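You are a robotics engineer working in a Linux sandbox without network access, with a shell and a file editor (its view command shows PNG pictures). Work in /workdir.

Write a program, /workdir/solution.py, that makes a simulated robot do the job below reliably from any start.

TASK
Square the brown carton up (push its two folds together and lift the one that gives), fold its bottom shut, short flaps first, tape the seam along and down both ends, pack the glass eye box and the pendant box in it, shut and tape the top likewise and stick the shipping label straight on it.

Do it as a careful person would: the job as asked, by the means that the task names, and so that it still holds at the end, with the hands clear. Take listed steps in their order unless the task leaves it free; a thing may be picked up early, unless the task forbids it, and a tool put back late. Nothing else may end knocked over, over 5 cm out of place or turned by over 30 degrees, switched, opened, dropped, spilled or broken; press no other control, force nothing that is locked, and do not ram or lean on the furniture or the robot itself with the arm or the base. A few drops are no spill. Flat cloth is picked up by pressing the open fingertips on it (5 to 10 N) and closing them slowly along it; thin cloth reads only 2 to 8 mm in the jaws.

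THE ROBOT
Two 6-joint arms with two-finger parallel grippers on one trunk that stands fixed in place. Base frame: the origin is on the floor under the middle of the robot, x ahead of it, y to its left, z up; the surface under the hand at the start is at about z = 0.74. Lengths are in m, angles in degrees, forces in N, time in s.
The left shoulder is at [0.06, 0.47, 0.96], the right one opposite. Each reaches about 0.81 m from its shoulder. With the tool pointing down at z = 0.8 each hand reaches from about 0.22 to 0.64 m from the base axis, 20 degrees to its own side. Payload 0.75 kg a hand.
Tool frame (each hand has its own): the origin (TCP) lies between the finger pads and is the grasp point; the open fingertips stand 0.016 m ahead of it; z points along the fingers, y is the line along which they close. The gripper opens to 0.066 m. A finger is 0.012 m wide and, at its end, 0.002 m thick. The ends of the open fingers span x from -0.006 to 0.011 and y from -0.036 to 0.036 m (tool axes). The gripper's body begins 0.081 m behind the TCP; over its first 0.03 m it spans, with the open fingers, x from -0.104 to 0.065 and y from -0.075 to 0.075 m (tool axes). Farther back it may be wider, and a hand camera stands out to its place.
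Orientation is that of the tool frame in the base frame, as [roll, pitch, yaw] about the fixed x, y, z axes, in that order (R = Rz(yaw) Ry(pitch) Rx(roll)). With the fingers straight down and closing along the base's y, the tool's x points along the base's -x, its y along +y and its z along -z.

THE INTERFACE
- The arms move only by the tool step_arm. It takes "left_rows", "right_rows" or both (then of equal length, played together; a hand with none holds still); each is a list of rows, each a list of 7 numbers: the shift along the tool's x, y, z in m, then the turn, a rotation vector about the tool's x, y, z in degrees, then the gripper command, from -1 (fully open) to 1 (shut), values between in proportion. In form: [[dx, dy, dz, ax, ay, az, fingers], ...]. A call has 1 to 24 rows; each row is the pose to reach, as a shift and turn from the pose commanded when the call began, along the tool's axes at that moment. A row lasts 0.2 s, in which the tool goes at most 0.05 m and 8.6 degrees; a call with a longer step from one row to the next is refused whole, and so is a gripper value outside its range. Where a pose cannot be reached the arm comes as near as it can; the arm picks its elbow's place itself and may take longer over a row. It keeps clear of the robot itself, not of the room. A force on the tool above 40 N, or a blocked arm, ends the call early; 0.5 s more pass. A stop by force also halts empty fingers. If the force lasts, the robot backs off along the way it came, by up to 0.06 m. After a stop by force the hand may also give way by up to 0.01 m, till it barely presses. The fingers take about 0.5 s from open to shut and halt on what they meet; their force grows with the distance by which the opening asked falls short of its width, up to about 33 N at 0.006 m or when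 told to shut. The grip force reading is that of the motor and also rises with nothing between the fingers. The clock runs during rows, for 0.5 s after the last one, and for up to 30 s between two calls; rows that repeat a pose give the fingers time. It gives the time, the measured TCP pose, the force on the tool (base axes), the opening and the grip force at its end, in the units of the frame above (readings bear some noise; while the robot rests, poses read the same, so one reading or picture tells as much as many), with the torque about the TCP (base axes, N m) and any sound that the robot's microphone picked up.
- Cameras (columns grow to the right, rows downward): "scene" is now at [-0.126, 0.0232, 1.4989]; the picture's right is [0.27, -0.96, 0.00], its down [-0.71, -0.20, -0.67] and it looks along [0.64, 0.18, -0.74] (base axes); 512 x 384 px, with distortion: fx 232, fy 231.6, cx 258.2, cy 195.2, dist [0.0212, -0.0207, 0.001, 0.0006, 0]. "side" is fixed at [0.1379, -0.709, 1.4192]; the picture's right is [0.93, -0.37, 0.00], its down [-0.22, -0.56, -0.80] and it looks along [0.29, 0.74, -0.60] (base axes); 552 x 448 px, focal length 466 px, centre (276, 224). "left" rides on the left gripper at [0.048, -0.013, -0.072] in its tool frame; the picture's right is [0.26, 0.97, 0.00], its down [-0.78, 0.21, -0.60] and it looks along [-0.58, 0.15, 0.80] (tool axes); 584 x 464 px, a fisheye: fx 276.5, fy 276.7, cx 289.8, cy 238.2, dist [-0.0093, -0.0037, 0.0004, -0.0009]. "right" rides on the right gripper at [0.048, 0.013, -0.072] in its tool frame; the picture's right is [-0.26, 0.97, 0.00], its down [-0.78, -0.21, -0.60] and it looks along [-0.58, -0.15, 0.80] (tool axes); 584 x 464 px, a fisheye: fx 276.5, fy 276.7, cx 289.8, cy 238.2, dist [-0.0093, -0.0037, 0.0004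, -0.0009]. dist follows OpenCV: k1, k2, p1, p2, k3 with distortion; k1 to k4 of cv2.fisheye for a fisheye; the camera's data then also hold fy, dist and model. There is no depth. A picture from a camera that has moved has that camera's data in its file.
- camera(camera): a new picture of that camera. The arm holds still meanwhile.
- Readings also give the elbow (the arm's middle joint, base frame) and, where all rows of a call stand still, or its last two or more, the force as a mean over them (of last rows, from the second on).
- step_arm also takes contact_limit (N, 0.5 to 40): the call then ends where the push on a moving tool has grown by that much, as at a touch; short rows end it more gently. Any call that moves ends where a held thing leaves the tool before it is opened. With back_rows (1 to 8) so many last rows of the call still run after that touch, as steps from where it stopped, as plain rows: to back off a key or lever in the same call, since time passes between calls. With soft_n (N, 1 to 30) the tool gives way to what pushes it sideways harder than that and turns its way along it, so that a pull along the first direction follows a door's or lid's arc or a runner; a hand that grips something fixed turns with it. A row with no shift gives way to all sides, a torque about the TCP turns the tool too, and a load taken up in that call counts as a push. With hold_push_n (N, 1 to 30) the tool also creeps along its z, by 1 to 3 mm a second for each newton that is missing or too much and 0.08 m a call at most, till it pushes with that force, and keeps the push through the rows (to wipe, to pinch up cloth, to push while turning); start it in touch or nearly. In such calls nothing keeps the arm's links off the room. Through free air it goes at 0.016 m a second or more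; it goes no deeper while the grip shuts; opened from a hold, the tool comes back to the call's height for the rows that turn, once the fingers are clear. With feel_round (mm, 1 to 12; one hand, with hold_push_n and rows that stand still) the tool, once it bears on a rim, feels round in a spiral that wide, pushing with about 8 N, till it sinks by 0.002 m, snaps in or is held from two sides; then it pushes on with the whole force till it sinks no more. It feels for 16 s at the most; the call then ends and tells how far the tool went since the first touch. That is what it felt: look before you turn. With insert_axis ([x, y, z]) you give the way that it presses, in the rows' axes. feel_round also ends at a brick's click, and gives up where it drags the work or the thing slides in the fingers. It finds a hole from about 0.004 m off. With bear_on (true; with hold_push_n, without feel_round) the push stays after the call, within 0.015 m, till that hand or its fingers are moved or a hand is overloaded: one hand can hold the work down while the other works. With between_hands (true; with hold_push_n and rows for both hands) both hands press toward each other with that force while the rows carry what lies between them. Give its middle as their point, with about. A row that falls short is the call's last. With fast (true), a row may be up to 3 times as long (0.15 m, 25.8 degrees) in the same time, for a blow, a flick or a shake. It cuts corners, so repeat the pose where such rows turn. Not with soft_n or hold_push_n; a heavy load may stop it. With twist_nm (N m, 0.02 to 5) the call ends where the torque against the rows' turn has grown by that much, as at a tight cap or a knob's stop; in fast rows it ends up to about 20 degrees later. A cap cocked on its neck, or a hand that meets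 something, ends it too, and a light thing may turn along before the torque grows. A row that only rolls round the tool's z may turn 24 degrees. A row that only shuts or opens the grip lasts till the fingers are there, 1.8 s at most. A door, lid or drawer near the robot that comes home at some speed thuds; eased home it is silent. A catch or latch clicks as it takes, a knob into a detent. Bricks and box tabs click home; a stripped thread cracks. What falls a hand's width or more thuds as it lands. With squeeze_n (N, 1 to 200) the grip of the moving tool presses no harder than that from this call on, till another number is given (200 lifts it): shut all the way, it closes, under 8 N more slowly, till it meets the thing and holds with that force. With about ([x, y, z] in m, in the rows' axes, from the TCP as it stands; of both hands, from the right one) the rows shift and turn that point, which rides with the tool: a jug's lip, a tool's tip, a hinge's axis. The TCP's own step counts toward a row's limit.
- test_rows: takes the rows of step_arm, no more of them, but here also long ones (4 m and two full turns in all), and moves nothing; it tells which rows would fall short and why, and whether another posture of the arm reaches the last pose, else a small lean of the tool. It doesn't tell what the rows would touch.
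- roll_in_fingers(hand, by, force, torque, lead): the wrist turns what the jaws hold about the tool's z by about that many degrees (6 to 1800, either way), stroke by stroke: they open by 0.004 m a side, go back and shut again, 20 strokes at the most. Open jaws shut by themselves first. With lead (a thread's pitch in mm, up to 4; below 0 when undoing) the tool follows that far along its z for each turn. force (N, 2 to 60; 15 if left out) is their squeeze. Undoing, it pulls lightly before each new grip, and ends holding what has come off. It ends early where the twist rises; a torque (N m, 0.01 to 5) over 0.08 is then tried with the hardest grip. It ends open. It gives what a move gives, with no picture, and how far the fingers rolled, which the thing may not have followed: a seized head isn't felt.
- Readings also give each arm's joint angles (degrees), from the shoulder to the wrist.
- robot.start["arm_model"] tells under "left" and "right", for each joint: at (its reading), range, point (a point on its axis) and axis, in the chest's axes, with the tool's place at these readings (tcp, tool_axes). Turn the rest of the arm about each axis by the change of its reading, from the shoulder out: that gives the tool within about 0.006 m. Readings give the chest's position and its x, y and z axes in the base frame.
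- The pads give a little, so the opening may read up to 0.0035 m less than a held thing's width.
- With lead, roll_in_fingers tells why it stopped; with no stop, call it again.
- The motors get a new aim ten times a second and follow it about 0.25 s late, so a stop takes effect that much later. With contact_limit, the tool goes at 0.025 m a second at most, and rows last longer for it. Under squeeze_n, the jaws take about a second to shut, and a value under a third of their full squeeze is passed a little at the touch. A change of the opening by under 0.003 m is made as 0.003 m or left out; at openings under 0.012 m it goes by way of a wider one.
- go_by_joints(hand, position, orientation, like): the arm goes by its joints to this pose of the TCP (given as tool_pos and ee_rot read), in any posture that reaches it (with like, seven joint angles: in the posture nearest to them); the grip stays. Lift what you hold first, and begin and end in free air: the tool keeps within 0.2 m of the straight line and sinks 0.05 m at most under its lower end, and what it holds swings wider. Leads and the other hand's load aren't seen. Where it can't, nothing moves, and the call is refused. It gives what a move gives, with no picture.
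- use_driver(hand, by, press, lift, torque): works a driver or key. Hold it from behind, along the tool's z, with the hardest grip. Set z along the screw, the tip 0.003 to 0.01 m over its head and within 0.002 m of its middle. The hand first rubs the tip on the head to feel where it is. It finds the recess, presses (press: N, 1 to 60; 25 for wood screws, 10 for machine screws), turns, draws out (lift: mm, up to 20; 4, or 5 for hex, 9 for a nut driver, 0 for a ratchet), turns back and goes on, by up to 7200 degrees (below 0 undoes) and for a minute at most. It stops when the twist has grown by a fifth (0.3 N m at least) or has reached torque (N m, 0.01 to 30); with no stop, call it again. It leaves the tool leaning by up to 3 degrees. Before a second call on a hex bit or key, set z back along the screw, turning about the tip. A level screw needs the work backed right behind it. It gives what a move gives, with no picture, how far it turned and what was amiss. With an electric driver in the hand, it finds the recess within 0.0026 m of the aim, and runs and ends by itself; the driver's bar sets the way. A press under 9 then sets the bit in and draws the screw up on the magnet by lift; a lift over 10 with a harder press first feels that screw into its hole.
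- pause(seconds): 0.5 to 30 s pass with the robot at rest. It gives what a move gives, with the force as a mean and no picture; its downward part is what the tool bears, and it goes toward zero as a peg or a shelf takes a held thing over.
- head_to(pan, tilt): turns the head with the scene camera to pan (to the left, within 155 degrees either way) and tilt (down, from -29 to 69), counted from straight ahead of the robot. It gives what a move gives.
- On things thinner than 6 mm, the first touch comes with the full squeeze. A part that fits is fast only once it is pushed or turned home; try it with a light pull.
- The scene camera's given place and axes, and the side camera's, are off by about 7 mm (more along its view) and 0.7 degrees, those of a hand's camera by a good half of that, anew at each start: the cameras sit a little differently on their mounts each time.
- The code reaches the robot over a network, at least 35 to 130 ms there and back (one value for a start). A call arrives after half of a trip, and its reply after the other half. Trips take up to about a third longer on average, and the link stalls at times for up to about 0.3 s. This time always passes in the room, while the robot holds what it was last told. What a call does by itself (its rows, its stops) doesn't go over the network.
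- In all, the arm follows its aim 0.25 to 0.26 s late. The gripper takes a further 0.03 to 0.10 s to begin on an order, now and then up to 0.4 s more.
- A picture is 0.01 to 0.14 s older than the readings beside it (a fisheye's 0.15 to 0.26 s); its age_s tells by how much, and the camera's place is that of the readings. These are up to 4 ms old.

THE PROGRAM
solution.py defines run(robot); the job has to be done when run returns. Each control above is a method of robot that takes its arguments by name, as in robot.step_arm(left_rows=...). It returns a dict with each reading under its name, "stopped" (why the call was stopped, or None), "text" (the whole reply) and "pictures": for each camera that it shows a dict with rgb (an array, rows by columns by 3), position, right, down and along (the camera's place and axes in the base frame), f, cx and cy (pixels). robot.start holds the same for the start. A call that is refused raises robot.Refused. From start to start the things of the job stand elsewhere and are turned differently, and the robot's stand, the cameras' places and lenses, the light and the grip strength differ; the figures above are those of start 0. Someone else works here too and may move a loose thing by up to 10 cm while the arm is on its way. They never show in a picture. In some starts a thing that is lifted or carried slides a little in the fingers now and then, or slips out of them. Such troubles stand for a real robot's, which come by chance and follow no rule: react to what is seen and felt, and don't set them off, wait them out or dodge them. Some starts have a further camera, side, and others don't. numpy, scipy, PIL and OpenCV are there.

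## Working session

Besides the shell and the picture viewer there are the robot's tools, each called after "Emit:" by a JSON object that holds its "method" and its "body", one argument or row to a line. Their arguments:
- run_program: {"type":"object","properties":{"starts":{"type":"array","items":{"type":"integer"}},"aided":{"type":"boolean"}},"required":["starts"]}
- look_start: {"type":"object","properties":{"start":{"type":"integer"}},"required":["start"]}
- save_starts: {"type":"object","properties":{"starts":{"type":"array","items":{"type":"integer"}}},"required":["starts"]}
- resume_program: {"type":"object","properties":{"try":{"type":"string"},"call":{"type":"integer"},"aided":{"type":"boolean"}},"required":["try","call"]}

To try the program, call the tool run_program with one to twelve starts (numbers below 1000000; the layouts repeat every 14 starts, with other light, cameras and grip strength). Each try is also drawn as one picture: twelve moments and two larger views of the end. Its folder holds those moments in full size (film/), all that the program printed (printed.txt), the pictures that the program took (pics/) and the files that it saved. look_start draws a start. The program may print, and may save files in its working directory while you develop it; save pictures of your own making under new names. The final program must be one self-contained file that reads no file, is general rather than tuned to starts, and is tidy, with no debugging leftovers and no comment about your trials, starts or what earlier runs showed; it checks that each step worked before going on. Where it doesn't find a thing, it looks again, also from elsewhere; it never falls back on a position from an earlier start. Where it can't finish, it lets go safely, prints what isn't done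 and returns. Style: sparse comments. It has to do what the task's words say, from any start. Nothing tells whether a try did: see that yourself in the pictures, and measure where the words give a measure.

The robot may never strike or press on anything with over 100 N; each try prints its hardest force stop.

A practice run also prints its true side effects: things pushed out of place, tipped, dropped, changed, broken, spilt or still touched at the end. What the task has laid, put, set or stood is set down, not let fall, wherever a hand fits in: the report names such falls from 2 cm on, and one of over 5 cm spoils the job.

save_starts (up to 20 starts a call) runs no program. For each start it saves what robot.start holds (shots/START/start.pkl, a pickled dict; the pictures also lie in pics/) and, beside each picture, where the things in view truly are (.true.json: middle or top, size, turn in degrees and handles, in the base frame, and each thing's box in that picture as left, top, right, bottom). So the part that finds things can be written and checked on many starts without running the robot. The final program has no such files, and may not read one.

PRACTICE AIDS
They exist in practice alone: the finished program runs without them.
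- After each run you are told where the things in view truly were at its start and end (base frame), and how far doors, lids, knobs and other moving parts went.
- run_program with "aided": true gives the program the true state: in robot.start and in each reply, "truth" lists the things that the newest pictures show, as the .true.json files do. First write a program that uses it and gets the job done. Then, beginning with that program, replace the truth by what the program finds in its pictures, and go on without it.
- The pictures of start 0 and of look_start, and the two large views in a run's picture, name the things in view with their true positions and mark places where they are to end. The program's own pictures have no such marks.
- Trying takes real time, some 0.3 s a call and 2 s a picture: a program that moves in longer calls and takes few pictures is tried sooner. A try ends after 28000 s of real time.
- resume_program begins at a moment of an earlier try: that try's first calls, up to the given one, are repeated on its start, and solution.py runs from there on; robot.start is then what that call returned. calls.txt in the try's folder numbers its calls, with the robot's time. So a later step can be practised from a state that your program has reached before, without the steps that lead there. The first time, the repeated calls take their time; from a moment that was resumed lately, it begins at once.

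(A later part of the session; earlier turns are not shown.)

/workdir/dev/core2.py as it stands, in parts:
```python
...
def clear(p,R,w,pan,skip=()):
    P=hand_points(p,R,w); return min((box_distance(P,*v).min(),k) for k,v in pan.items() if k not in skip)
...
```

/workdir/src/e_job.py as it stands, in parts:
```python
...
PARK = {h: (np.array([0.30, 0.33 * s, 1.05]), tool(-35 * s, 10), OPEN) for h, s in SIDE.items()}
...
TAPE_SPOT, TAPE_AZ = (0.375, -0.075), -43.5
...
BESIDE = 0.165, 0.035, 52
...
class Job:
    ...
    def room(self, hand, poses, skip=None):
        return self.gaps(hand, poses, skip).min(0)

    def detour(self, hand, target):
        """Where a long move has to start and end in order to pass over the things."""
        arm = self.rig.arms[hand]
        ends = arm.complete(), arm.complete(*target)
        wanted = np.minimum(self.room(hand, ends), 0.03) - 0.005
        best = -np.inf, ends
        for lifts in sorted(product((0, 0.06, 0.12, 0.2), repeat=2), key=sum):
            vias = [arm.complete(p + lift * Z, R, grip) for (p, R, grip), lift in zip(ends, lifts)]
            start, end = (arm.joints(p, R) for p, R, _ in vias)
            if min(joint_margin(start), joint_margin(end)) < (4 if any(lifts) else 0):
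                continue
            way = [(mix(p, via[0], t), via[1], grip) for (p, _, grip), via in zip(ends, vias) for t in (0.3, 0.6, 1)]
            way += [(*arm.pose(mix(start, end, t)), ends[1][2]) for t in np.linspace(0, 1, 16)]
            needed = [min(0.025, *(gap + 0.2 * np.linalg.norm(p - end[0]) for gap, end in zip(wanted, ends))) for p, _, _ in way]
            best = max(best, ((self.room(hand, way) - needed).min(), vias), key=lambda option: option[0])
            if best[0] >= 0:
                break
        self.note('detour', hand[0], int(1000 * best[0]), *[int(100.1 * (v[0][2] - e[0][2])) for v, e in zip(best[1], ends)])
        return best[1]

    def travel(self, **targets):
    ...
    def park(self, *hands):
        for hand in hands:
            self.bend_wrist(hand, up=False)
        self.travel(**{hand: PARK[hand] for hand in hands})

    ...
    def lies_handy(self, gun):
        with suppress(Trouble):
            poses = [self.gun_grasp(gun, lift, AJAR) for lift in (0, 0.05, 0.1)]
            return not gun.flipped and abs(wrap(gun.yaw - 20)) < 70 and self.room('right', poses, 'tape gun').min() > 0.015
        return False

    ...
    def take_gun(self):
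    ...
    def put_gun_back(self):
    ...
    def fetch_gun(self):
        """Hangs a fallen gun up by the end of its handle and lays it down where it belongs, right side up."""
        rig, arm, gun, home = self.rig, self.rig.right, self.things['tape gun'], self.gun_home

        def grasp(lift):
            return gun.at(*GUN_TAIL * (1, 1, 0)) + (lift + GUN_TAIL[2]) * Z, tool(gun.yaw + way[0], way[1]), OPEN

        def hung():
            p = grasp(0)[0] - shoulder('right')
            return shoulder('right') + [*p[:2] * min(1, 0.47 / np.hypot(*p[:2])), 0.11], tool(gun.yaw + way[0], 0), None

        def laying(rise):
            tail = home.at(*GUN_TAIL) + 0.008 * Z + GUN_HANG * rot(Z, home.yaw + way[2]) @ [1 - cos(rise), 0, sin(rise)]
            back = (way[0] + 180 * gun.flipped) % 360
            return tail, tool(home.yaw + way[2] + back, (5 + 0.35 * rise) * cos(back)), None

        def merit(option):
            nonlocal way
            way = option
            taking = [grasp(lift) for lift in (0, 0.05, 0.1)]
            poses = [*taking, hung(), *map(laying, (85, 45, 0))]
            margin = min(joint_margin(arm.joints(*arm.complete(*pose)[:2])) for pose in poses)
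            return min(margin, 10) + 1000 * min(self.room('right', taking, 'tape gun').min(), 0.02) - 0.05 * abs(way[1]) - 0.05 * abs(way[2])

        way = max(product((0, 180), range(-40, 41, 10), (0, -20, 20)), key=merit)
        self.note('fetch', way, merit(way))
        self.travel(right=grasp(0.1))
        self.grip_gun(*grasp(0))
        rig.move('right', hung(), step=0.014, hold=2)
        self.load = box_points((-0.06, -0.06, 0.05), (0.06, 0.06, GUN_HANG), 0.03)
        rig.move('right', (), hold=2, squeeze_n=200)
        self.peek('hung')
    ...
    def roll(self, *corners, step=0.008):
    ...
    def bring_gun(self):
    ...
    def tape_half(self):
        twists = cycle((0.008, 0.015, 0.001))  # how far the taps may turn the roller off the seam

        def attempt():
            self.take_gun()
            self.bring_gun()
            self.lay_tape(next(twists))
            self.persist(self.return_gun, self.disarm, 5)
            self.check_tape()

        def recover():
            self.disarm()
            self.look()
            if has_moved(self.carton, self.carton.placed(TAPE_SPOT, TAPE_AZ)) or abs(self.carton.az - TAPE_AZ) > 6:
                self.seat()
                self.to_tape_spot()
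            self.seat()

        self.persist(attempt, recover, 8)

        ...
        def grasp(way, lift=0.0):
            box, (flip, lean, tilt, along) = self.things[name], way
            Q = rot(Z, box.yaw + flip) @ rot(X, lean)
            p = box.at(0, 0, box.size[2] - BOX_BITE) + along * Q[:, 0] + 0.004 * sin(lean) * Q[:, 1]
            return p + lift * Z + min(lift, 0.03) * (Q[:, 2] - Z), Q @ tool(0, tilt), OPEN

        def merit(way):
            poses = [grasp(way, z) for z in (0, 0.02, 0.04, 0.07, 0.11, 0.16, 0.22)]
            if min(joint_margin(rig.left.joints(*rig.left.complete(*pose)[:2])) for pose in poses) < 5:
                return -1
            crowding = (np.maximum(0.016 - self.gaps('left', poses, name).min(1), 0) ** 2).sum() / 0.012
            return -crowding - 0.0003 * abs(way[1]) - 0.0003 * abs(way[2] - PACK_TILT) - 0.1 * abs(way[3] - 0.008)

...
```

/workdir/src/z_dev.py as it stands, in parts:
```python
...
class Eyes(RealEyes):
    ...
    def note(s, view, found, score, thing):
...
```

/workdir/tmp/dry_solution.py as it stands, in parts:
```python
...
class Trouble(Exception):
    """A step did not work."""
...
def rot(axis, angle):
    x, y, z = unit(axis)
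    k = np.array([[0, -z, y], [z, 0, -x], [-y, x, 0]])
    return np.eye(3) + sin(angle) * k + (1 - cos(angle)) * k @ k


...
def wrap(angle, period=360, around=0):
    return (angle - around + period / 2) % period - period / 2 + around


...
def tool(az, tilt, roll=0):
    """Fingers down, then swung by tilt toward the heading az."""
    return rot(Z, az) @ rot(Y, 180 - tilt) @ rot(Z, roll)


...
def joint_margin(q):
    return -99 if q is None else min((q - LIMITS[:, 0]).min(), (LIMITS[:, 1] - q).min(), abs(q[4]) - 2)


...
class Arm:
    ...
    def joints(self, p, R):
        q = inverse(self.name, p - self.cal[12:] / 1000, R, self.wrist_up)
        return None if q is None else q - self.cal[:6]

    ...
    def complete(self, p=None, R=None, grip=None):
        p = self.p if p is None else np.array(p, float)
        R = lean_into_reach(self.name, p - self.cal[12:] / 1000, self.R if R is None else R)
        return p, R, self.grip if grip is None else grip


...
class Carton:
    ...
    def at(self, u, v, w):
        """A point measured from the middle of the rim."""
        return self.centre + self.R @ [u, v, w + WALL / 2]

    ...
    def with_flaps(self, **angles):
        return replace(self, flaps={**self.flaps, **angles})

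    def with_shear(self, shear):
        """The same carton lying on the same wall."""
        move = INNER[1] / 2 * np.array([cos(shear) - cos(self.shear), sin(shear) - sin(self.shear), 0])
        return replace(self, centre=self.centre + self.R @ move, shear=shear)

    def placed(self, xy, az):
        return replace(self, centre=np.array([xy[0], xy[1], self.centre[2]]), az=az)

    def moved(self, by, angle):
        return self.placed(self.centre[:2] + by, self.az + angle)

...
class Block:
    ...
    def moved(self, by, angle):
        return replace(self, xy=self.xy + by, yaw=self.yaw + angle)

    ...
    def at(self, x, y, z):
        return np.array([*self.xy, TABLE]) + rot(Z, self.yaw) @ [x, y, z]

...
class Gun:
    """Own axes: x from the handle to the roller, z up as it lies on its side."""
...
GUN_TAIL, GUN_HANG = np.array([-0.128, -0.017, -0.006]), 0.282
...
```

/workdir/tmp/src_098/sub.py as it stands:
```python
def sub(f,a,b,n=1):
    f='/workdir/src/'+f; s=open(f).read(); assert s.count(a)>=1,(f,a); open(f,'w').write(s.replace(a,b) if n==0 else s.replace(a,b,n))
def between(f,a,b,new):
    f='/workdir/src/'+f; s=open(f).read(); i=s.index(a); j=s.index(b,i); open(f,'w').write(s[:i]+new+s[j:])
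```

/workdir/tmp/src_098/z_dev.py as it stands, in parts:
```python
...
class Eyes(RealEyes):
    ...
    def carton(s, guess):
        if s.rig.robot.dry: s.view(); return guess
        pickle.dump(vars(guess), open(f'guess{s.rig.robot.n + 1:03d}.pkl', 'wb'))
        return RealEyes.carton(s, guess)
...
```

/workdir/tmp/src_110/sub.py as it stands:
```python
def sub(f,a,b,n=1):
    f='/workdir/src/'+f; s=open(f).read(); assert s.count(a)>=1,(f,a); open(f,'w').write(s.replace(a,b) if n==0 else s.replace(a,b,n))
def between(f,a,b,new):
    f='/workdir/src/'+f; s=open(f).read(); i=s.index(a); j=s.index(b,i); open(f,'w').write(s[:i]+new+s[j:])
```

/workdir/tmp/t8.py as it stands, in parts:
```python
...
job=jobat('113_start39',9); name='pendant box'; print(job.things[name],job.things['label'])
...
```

View /workdir/tmp/m.png

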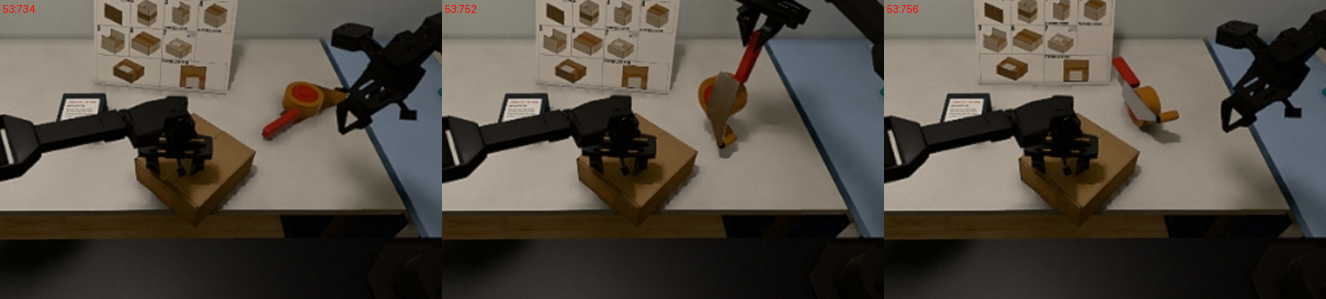

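```bash
cd /workdir/src; cat > /tmp/ed.py <<'EOF'
from sub import *
f='e_job.py'
sub(f,'''        """Hangs a fallen gun up by the end of its handle and lays it down where it belongs, right side up."""
        rig, arm, gun, home = self.rig, self.rig.right, self.things['tape gun'], self.gun_home
''','''        """Hangs a fallen gun up by the end of its handle and lays it down near where it belongs, right side up."""
        rig, arm, gun = self.rig, self.rig.right, self.things['tape gun']
        spot = self.gun_home.moved((min(0, 0.47 - self.gun_home.centre[0]), 0), 0)
''')
sub(f,"tail = home.at(*GUN_TAIL) + 0.008 * Z + GUN_HANG * rot(Z, home.yaw + way[2])","tail = spot.at(*GUN_TAIL) + 0.008 * Z + GUN_HANG * rot(Z, spot.yaw + way[2])")
sub(f,"return tail, tool(home.yaw + way[2] + back,","return tail, tool(spot.yaw + way[2] + back,")
sub(f,'''        def merit(option):
            nonlocal way
            way = option
            taking = [grasp(lift) for lift in (0, 0.05, 0.1)]
            poses = [*taking, hung(), *map(laying, (85, 45, 0))]
            margin = min(joint_margin(arm.joints(*arm.complete(*pose)[:2])) for pose in poses)
            return min(margin, 10) + 1000 * min(self.room('right', taking, 'tape gun').min(), 0.02) - 0.05 * abs(way[1]) - 0.05 * abs(way[2])

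        way = max(product((0, 180), range(-40, 41, 10), (0, -20, 20)), key=merit)
        self.note('fetch', way, merit(way))
''','''        def merit(option):
            nonlocal way
            way = option
            taking = [grasp(lift) for lift in (0, 0.05, 0.1)]
            poses = [*taking, hung(), (laying(85)[0], laying(0)[1]), *map(laying, (85, 45, 0))]
            margin = min(joint_margin(arm.joints(*arm.complete(*pose)[:2])) for pose in poses)
            if margin < 2:
                return -np.inf
            return min(margin, 10) + 1000 * min(self.room('right', taking, 'tape gun').min(), 0.02) - 0.05 * abs(way[1]) - 0.05 * abs(way[2])

        way = max(product((0, 180), range(-40, 41, 10), (0, -20, 20)), key=merit)
        self.note('fetch', way, merit(way))
        if merit(way) < 0:
            raise Trouble('the tape gun lies out of reach')
''')
sub(f,"abs(wrap(gun.yaw - 20)) < 70","abs(wrap(gun.yaw - 10)) < 90")
sub(f,"cycle((0.008, 0.015, 0.001))","cycle((0.003, -0.002, 0.009))")
EOF
python3 /tmp/ed.py; cat > x2.py <<'EOF'
def extra(job):
    rig=job.rig; r=rig.robot
    job.gun_home=job.things['tape gun']; job.carton=job.carton.with_shear(90).placed(TAPE_SPOT,TAPE_AZ).with_flaps(L=90,R=90,F=90,K=90)
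    Eyes.find=lambda s,g,*a,**k:g[0]
    rng=np.random.default_rng(int(job.gun_home.centre[0]*1e4)); res=[]
    notes=[]; Job.note=lambda s,*a: notes.append(a)
    for k in range(12):
        g=Gun(np.array([rng.uniform(0.38,0.68),rng.uniform(-0.5,-0.3),0.769]),rot(Z,rng.uniform(-180,180))@rot(X,180*(k%2)))
        job.things['tape gun']=g; job.gun_is_out=True; notes.clear(); h=job.lies_handy(g)
        try:
            job.take_gun(); job.bring_gun(); job.roll(BESIDE); job.put_gun_back(); job.park('right'); out='h' if h else 'f'
        except Trouble as t:
            out=f'[{g.centre[0]:.2f},{g.centre[1]:.2f},{g.yaw:.0f},{g.flipped:d} {str(t)[4:]} {[f.name for f in traceback.extract_tb(t.__traceback__)][2]}]'; job.armed,job.load=False,None; rig.travel(right=PARK['right'])
        res.append(out)
    sys.stdout.write('  res: ='+' '.join(res)+'\n')
EOF
grep -n "extra" z_dev.py | cut -c1-200; sed -i '1i import sys' x2.py; cd ..; W=420 ./dr 'res' last=0 extra=x2.py
```

```text
103:print = lambda *a: log('RETRY', *(str(x)[:170] for x in a), *[f'{f.name}:{f.lineno}' for f in traceback.extract_tb(__import__('sys').exc_info()[2])][2:-1])
132:        if 'extra' in globals(): extra(job)
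134:        where = [f'{f.name}:{f.lineno}' for f in traceback.extract_tb(e.__traceback__)][1:]
[0] ERROR 0: OverflowError('cannot convert float infinity to integer') extra:2156 take_gun:1540 fetch_gun:1601 travel:1064 detour:1059
[1]  res: =[0.39,-0.32,-70,0 right hand cannot reach [ 0.713 -0.401 1.052] fetch_gun] [0.47,-0.50,128,1 right hand cannot reach [ 0.713 -0.401 1.052] fetch_gun] [0.68,-0.39,-162,0 right hand cannot reach [ 0.794 -0.336 0.803] fetch_gun] [0.60,-0.36,-102,1 right hand cannot reach [ 0.713 -0.401 1.052] fetch_gun] [0.54,-0.45,140,0 right hand cannot reach [ 0.713 -0.401 1.052] fetch_gun] [0.66,-0.47,14,1 right hand cannot r
[2]  res: =[0.60,-0.46,71,0 tape gun does not stay put close_in] [0.68,-0.32,30,1 right hand cannot reach [ 0.461 -0.438 0.85 ] carry_gun] [0.45,-0.50,127,0 right hand cannot reach [ 0.461 -0.438 0.85 ] carry_gun] [0.55,-0.30,-165,1 right hand cannot reach [ 0.461 -0.438 0.85 ] carry_gun] [0.65,-0.34,-104,0 right hand cannot reach [ 0.667 -0.207 0.773] fetch_gun] [0.39,-0.47,-167,1 right hand cannot reach [ 0.461 -0.438 
[3]  res: =[0.68,-0.37,-18,0 tape gun does not stay put close_in] [0.51,-0.48,74,1 right hand cannot reach [ 0.712 -0.43 1.052] fetch_gun] [0.47,-0.41,-23,0 tape gun does not stay put close_in] [0.43,-0.38,21,1 right hand cannot reach [ 0.681 -0.346 1.052] fetch_gun] [0.45,-0.33,77,0 tape gun does not stay put close_in] [0.55,-0.30,147,1 right hand cannot reach [ 0.712 -0.43 1.052] fetch_gun] [0.61,-0.40,96,0 right hand 
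[4]  res: =[0.48,-0.50,116,0 right hand cannot reach [ 0.461 -0.438 0.85 ] carry_gun] [0.67,-0.41,169,1 right hand cannot reach [ 0.789 -0.453 0.803] fetch_gun] [0.52,-0.42,-123,0 right hand cannot reach [ 0.461 -0.438 0.85 ] carry_gun] [0.49,-0.45,66,1 right hand cannot reach [ 0.461 -0.438 0.85 ] carry_gun] [0.40,-0.43,-2,0 tape gun does not stay put close_in] [0.41,-0.32,-67,1 right hand cannot reach [ 0.388 -0.198 1.
[5]  res: =[0.44,-0.49,104,0 right hand cannot reach [ 0.638 -0.296 1.052] fetch_gun] [0.63,-0.43,117,1 right hand cannot reach [ 0.638 -0.296 1.052] fetch_gun] [0.50,-0.43,137,0 right hand cannot reach [ 0.638 -0.296 1.052] fetch_gun] [0.56,-0.42,-116,1 right hand cannot reach [ 0.638 -0.296 1.052] fetch_gun] [0.64,-0.35,-84,0 right hand cannot reach [ 0.638 -0.296 1.052] fetch_gun] [0.60,-0.35,34,1 right hand cannot re
[6]  res: =[0.51,-0.47,-144,0 right hand cannot reach [ 0.659 -0.373 1.052] fetch_gun] [0.50,-0.49,-42,1 right hand cannot reach [ 0.659 -0.373 1.052] fetch_gun] [0.63,-0.49,51,0 tape gun does not stay put close_in] [0.67,-0.39,113,1 right hand cannot reach [ 0.706 -0.517 0.763] fetch_gun] [0.53,-0.42,171,0 tape gun does not stay put close_in] [0.39,-0.35,134,1 right hand cannot reach [ 0.659 -0.373 1.052] fetch_gun] [0.
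[7]  res: =[0.68,-0.45,117,0 right hand cannot reach [ 0.751 -0.554 0.803] fetch_gun] [0.66,-0.46,-124,1 right hand cannot reach [ 0.747 -0.365 0.797] fetch_gun] [0.63,-0.31,-46,0 tape gun does not stay put close_in] [0.51,-0.31,56,1 right hand cannot reach [ 0.461 -0.438 0.85 ] carry_gun] [0.51,-0.33,114,0 right hand cannot reach [ 0.461 -0.438 0.85 ] carry_gun] [0.51,-0.30,99,1 right hand cannot reach [ 0.461 -0.438 0.
[8]  res: =[0.51,-0.46,-112,0 right hand cannot reach [ 0.461 -0.438 0.85 ] carry_gun] [0.48,-0.40,-70,1 right hand cannot reach [ 0.461 -0.438 0.85 ] carry_gun] [0.65,-0.42,-152,0 right hand cannot reach [ 0.461 -0.438 0.85 ] carry_gun] [0.57,-0.40,117,1 right hand cannot reach [ 0.461 -0.438 0.85 ] carry_gun] [0.41,-0.35,-147,0 right hand cannot reach [ 0.461 -0.438 0.85 ] carry_gun] [0.53,-0.31,125,1 right hand cannot
[9]  res: =[0.66,-0.35,-120,0 right hand cannot reach [ 0.713 -0.231 0.792] fetch_gun] [0.50,-0.45,7,1 right hand cannot reach [ 0.461 -0.438 0.85 ] carry_gun] [0.41,-0.38,167,0 right hand cannot reach [ 0.461 -0.438 0.85 ] carry_gun] [0.57,-0.40,-141,1 right hand cannot reach [ 0.461 -0.438 0.85 ] carry_gun] [0.41,-0.34,-147,0 right hand cannot reach [ 0.461 -0.438 0.85 ] carry_gun] [0.58,-0.38,-162,1 right hand cannot 
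[10]  res: =[0.53,-0.40,-108,0 right hand cannot reach [ 0.656 -0.417 1.052] fetch_gun] [0.61,-0.47,63,1 right hand cannot reach [ 0.656 -0.417 1.052] fetch_gun] [0.45,-0.39,132,0 right hand cannot reach [ 0.656 -0.417 1.052] fetch_gun] [0.55,-0.33,-176,1 right hand cannot reach [ 0.656 -0.417 1.052] fetch_gun] [0.40,-0.46,36,0 tape gun does not stay put close_in] [0.46,-0.46,115,1 right hand cannot reach [ 0.656 -0.417 1
[11]  res: =[0.50,-0.40,-64,0 right hand cannot reach [ 0.721 -0.429 1.052] fetch_gun] [0.52,-0.36,-164,1 right hand cannot reach [ 0.721 -0.429 1.052] fetch_gun] [0.42,-0.49,37,0 tape gun does not stay put close_in] [0.41,-0.31,104,1 right hand cannot reach [ 0.721 -0.429 1.052] fetch_gun] [0.63,-0.45,161,0 right hand cannot reach [ 0.721 -0.429 1.052] fetch_gun] [0.49,-0.43,-128,1 right hand cannot reach [ 0.721 -0.429 
[12] ERROR 0:survey OverflowError('cannot convert float infinity to integer') extra:2156 take_gun:1540 fetch_gun:1601 travel:1064 detour:1059
[13]  res: =[0.66,-0.35,-120,0 right hand cannot reach [ 0.713 -0.231 0.792] fetch_gun] [0.50,-0.45,7,1 right hand cannot reach [ 0.461 -0.438 0.85 ] carry_gun] [0.41,-0.38,167,0 right hand cannot reach [ 0.461 -0.438 0.85 ] carry_gun] [0.57,-0.40,-141,1 right hand cannot reach [ 0.461 -0.438 0.85 ] carry_gun] [0.41,-0.34,-147,0 right hand cannot reach [ 0.461 -0.438 0.85 ] carry_gun] [0.58,-0.38,-162,1 right hand cannot Traceback (most recent call last):
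  File "/tmp/ed.py", line 1, in <module>
    from sub import *
ModuleNotFoundError: No module named 'sub'
```

```bash
cd /workdir/src; PYTHONPATH=. python3 /tmp/ed.py; sed -i "s/int(1000 \* best\[0\])/int(1000 * max(best[0], -1))/" e_job.py; sed -i 's/    Eyes.find=lambda s,g,\*a,\*\*k:g\[0\]/    Eyes.find=lambda s,g,*a,**k:g[0]; Eyes.confirm=lambda s,g,*a,**k:g; Job.look_all_over=lambda s,n:None/' x2.py; sed -i 's/{str(t)\[4:\]}/{str(t)[4:].replace("right hand cannot reach","R").replace("tape gun ","")}/' x2.py; cd ..; W=330 ./dr 'res' last=0 extra=x2.py
```

```text
[0]  res: =[0.51,-0.34,-146,0 R [ 0.461 -0.438 0.85 ] carry_gun] [0.46,-0.31,-77,1 R [ 0.438 -0.191 1.25 ] fetch_gun] [0.40,-0.43,127,0 R [ 0.461 -0.438 0.85 ] carry_gun] [0.65,-0.49,-150,1 lies out of reach fetch_gun] [0.52,-0.31,-29,0 R [ 0.461 -0.438 0.85 ] carry_gun] [0.52,-0.32,51,1 R [ 0.461 -0.438 0.85 ] carry_gun] [0.47,-0.4
[1]  res: =[0.39,-0.32,-70,0 R [ 0.461 -0.438 0.85 ] carry_gun] [0.47,-0.50,128,1 R [ 0.461 -0.438 0.85 ] carry_gun] [0.68,-0.39,-162,0 lies out of reach fetch_gun] [0.60,-0.36,-102,1 R [ 0.461 -0.438 0.85 ] carry_gun] [0.54,-0.45,140,0 R [ 0.461 -0.438 0.85 ] carry_gun] [0.66,-0.47,14,1 R [ 0.461 -0.438 0.85 ] carry_gun] [0.55,-0.4
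[2]  res: =[0.60,-0.46,71,0 R [ 0.461 -0.438 0.85 ] carry_gun] [0.68,-0.32,30,1 R [ 0.461 -0.438 0.85 ] carry_gun] [0.45,-0.50,127,0 R [ 0.461 -0.438 0.85 ] carry_gun] [0.55,-0.30,-165,1 R [ 0.461 -0.438 0.85 ] carry_gun] [0.65,-0.34,-104,0 lies out of reach fetch_gun] [0.39,-0.47,-167,1 R [ 0.461 -0.438 0.85 ] carry_gun] [0.50,-0.4
[3]  res: =[0.68,-0.37,-18,0 R [ 0.461 -0.438 0.85 ] carry_gun] [0.51,-0.48,74,1 R [ 0.461 -0.438 0.85 ] carry_gun] [0.47,-0.41,-23,0 R [ 0.461 -0.438 0.85 ] carry_gun] [0.43,-0.38,21,1 R [ 0.461 -0.438 0.85 ] carry_gun] [0.45,-0.33,77,0 R [ 0.461 -0.438 0.85 ] carry_gun] [0.55,-0.30,147,1 R [ 0.461 -0.438 0.85 ] carry_gun] [0.61,-0
[4]  res: =[0.48,-0.50,116,0 R [ 0.461 -0.438 0.85 ] carry_gun] [0.67,-0.41,169,1 lies out of reach fetch_gun] [0.52,-0.42,-123,0 R [ 0.461 -0.438 0.85 ] carry_gun] [0.49,-0.45,66,1 R [ 0.461 -0.438 0.85 ] carry_gun] [0.40,-0.43,-2,0 R [ 0.461 -0.438 0.85 ] carry_gun] [0.41,-0.32,-67,1 R [ 0.387 -0.198 1.25 ] fetch_gun] [0.43,-0.36,
[5]  res: =[0.44,-0.49,104,0 R [ 0.461 -0.438 0.85 ] carry_gun] [0.63,-0.43,117,1 R [ 0.461 -0.438 0.85 ] carry_gun] [0.50,-0.43,137,0 R [ 0.461 -0.438 0.85 ] carry_gun] [0.56,-0.42,-116,1 R [ 0.461 -0.438 0.85 ] carry_gun] [0.64,-0.35,-84,0 R [ 0.461 -0.438 0.85 ] carry_gun] [0.60,-0.35,34,1 R [ 0.461 -0.438 0.85 ] carry_gun] [0.39
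[6]  res: =[0.51,-0.47,-144,0 R [ 0.461 -0.438 0.85 ] carry_gun] [0.50,-0.49,-42,1 R [ 0.461 -0.438 0.85 ] carry_gun] [0.63,-0.49,51,0 R [ 0.461 -0.438 0.85 ] carry_gun] [0.67,-0.39,113,1 lies out of reach fetch_gun] [0.53,-0.42,171,0 R [ 0.461 -0.438 0.85 ] carry_gun] [0.39,-0.35,134,1 R [ 0.461 -0.438 0.85 ] carry_gun] [0.59,-0.43
[7]  res: =[0.68,-0.45,117,0 lies out of reach fetch_gun] [0.66,-0.46,-124,1 lies out of reach fetch_gun] [0.63,-0.31,-46,0 R [ 0.461 -0.438 0.85 ] carry_gun] [0.51,-0.31,56,1 R [ 0.461 -0.438 0.85 ] carry_gun] [0.51,-0.33,114,0 R [ 0.461 -0.438 0.85 ] carry_gun] [0.51,-0.30,99,1 R [ 0.461 -0.438 0.85 ] carry_gun] [0.45,-0.41,174,0 
[8]  res: =[0.51,-0.46,-112,0 R [ 0.461 -0.438 0.85 ] carry_gun] [0.48,-0.40,-70,1 R [ 0.461 -0.438 0.85 ] carry_gun] [0.65,-0.42,-152,0 lies out of reach fetch_gun] [0.57,-0.40,117,1 R [ 0.461 -0.438 0.85 ] carry_gun] [0.41,-0.35,-147,0 R [ 0.461 -0.438 0.85 ] carry_gun] [0.53,-0.31,125,1 R [ 0.461 -0.438 0.85 ] carry_gun] [0.43,-0
[9]  res: =[0.66,-0.35,-120,0 lies out of reach fetch_gun] [0.50,-0.45,7,1 R [ 0.461 -0.438 0.85 ] carry_gun] [0.41,-0.38,167,0 R [ 0.461 -0.438 0.85 ] carry_gun] [0.57,-0.40,-141,1 R [ 0.461 -0.438 0.85 ] carry_gun] [0.41,-0.34,-147,0 R [ 0.461 -0.438 0.85 ] carry_gun] [0.58,-0.38,-162,1 R [ 0.461 -0.438 0.85 ] carry_gun] [0.59,-0.
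[10]  res: =[0.53,-0.40,-108,0 R [ 0.461 -0.438 0.85 ] carry_gun] [0.61,-0.47,63,1 R [ 0.461 -0.438 0.85 ] carry_gun] [0.45,-0.39,132,0 R [ 0.461 -0.438 0.85 ] carry_gun] [0.55,-0.33,-176,1 R [ 0.461 -0.438 0.85 ] carry_gun] [0.40,-0.46,36,0 R [ 0.461 -0.438 0.85 ] carry_gun] [0.46,-0.46,115,1 R [ 0.461 -0.438 0.85 ] carry_gun] [0.41
[11]  res: =[0.50,-0.40,-64,0 R [ 0.461 -0.438 0.85 ] carry_gun] [0.52,-0.36,-164,1 R [ 0.461 -0.438 0.85 ] carry_gun] [0.42,-0.49,37,0 R [ 0.461 -0.438 0.85 ] carry_gun] [0.41,-0.31,104,1 R [ 0.461 -0.438 0.85 ] carry_gun] [0.63,-0.45,161,0 R [ 0.461 -0.438 0.85 ] carry_gun] [0.49,-0.43,-128,1 R [ 0.461 -0.438 0.85 ] carry_gun] [0.4
[12]  res: =[0.67,-0.31,179,0 lies out of reach fetch_gun] [0.55,-0.33,-56,1 R [ 0.469 -0.235 1.24 ] fetch_gun] [0.67,-0.37,49,0 R [ 0.461 -0.438 0.85 ] carry_gun] [0.65,-0.32,-99,1 lies out of reach fetch_gun] [0.55,-0.33,106,0 R [ 0.461 -0.438 0.85 ] carry_gun] [0.38,-0.45,61,1 R [ 0.461 -0.438 0.85 ] carry_gun] [0.45,-0.33,-117,0 
[13]  res: =[0.66,-0.35,-120,0 lies out of reach fetch_gun] [0.50,-0.45,7,1 R [ 0.461 -0.438 0.85 ] carry_gun] [0.41,-0.38,167,0 R [ 0.461 -0.438 0.85 ] carry_gun] [0.57,-0.40,-141,1 R [ 0.461 -0.438 0.85 ] carry_gun] [0.41,-0.34,-147,0 R [ 0.461 -0.438 0.85 ] carry_gun] [0.58,-0.38,-162,1 R [ 0.461 -0.438 0.85 ] carry_gun] [0.59,-0.
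```

```bash
cd /workdir/src; cat > x2.py <<'EOF'
import sys
def extra(job):
    rig=job.rig; r=rig.robot; t=r.T.get('red tape gun') or r.robot.T['red tape gun']
    job.gun_home=Gun(np.array(t['centre']),rot(Z,t['yaw']))
    Eyes.find=lambda s,g,*a,**k:g[0]; Eyes.confirm=lambda s,g,*a,**k:g; Job.look_all_over=lambda s,n:None
    rng=np.random.default_rng(int(job.gun_home.centre[0]*1e4)); res=[]
    notes=[]; Job.note=lambda s,*a: notes.append(a)
    for k in range(12):
        g=Gun(np.array([rng.uniform(0.38,0.66),rng.uniform(-0.5,-0.3),0.769]),rot(Z,rng.uniform(-180,180))@rot(X,180*(k%2)))
        job.things['tape gun']=g; job.gun_is_out=True; notes.clear(); h=job.lies_handy(g)
        try:
            job.take_gun(); job.bring_gun(); job.roll(BESIDE); job.put_gun_back(); job.park('right'); out='h' if h else 'f'
        except Trouble as t:
            out=f'[{g.centre[0]:.2f},{g.centre[1]:.2f},{g.yaw:.0f},{g.flipped:d} {str(t)[4:].replace("right hand cannot reach","R").replace("tape gun ","")} {[f.name for f in traceback.extract_tb(t.__traceback__)][2]}]'; job.armed,job.load=False,None; rig.travel(right=PARK['right'])
        res.append(out)
    sys.stdout.write('  res: ='+' '.join(res)+'\n')
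EOF
cd ..; W=330 ./dr 'res' state=114_start53/after13.pkl first=14 last=13 extra=x2.py
```

```text
[0]  res: =f f f f h f f [0.65,-0.38,159,1 lies out of reach fetch_gun] [0.66,-0.43,-177,0 lies out of reach fetch_gun] f f f
[1]  res: =f f [0.66,-0.39,-162,0 lies out of reach fetch_gun] f f f f f h f f f
[2]  res: =h f f f f f h f f f f f
[3]  res: =h f h f h f h f [0.64,-0.38,92,0 lies out of reach fetch_gun] f h f
[4]  res: =f [0.65,-0.41,169,1 lies out of reach fetch_gun] f f h f h f h f f f
[5]  res: =f f f f f f f f f f h f
[6]  res: =f f h f f f f f h f f f
[7]  res: =[0.66,-0.45,117,0 lies out of reach fetch_gun] [0.64,-0.46,-124,1 lies out of reach fetch_gun] h f f f f f f f h f
[8]  res: =f f f f f f h f f f f f
[9]  res: =[0.64,-0.35,-120,0 lies out of reach fetch_gun] f f f f f h f h f h f
[10]  res: =f f f f h f h f h f f f
[11]  res: =h f h f f f h f h f f f
[12]  res: =[0.65,-0.31,179,0 lies out of reach fetch_gun] f h [0.63,-0.32,-99,1 lies out of reach fetch_gun] f f f f f f f f
[13]  res: =[0.64,-0.35,-120,0 lies out of reach fetch_gun] f f f f f h f h f h f
```

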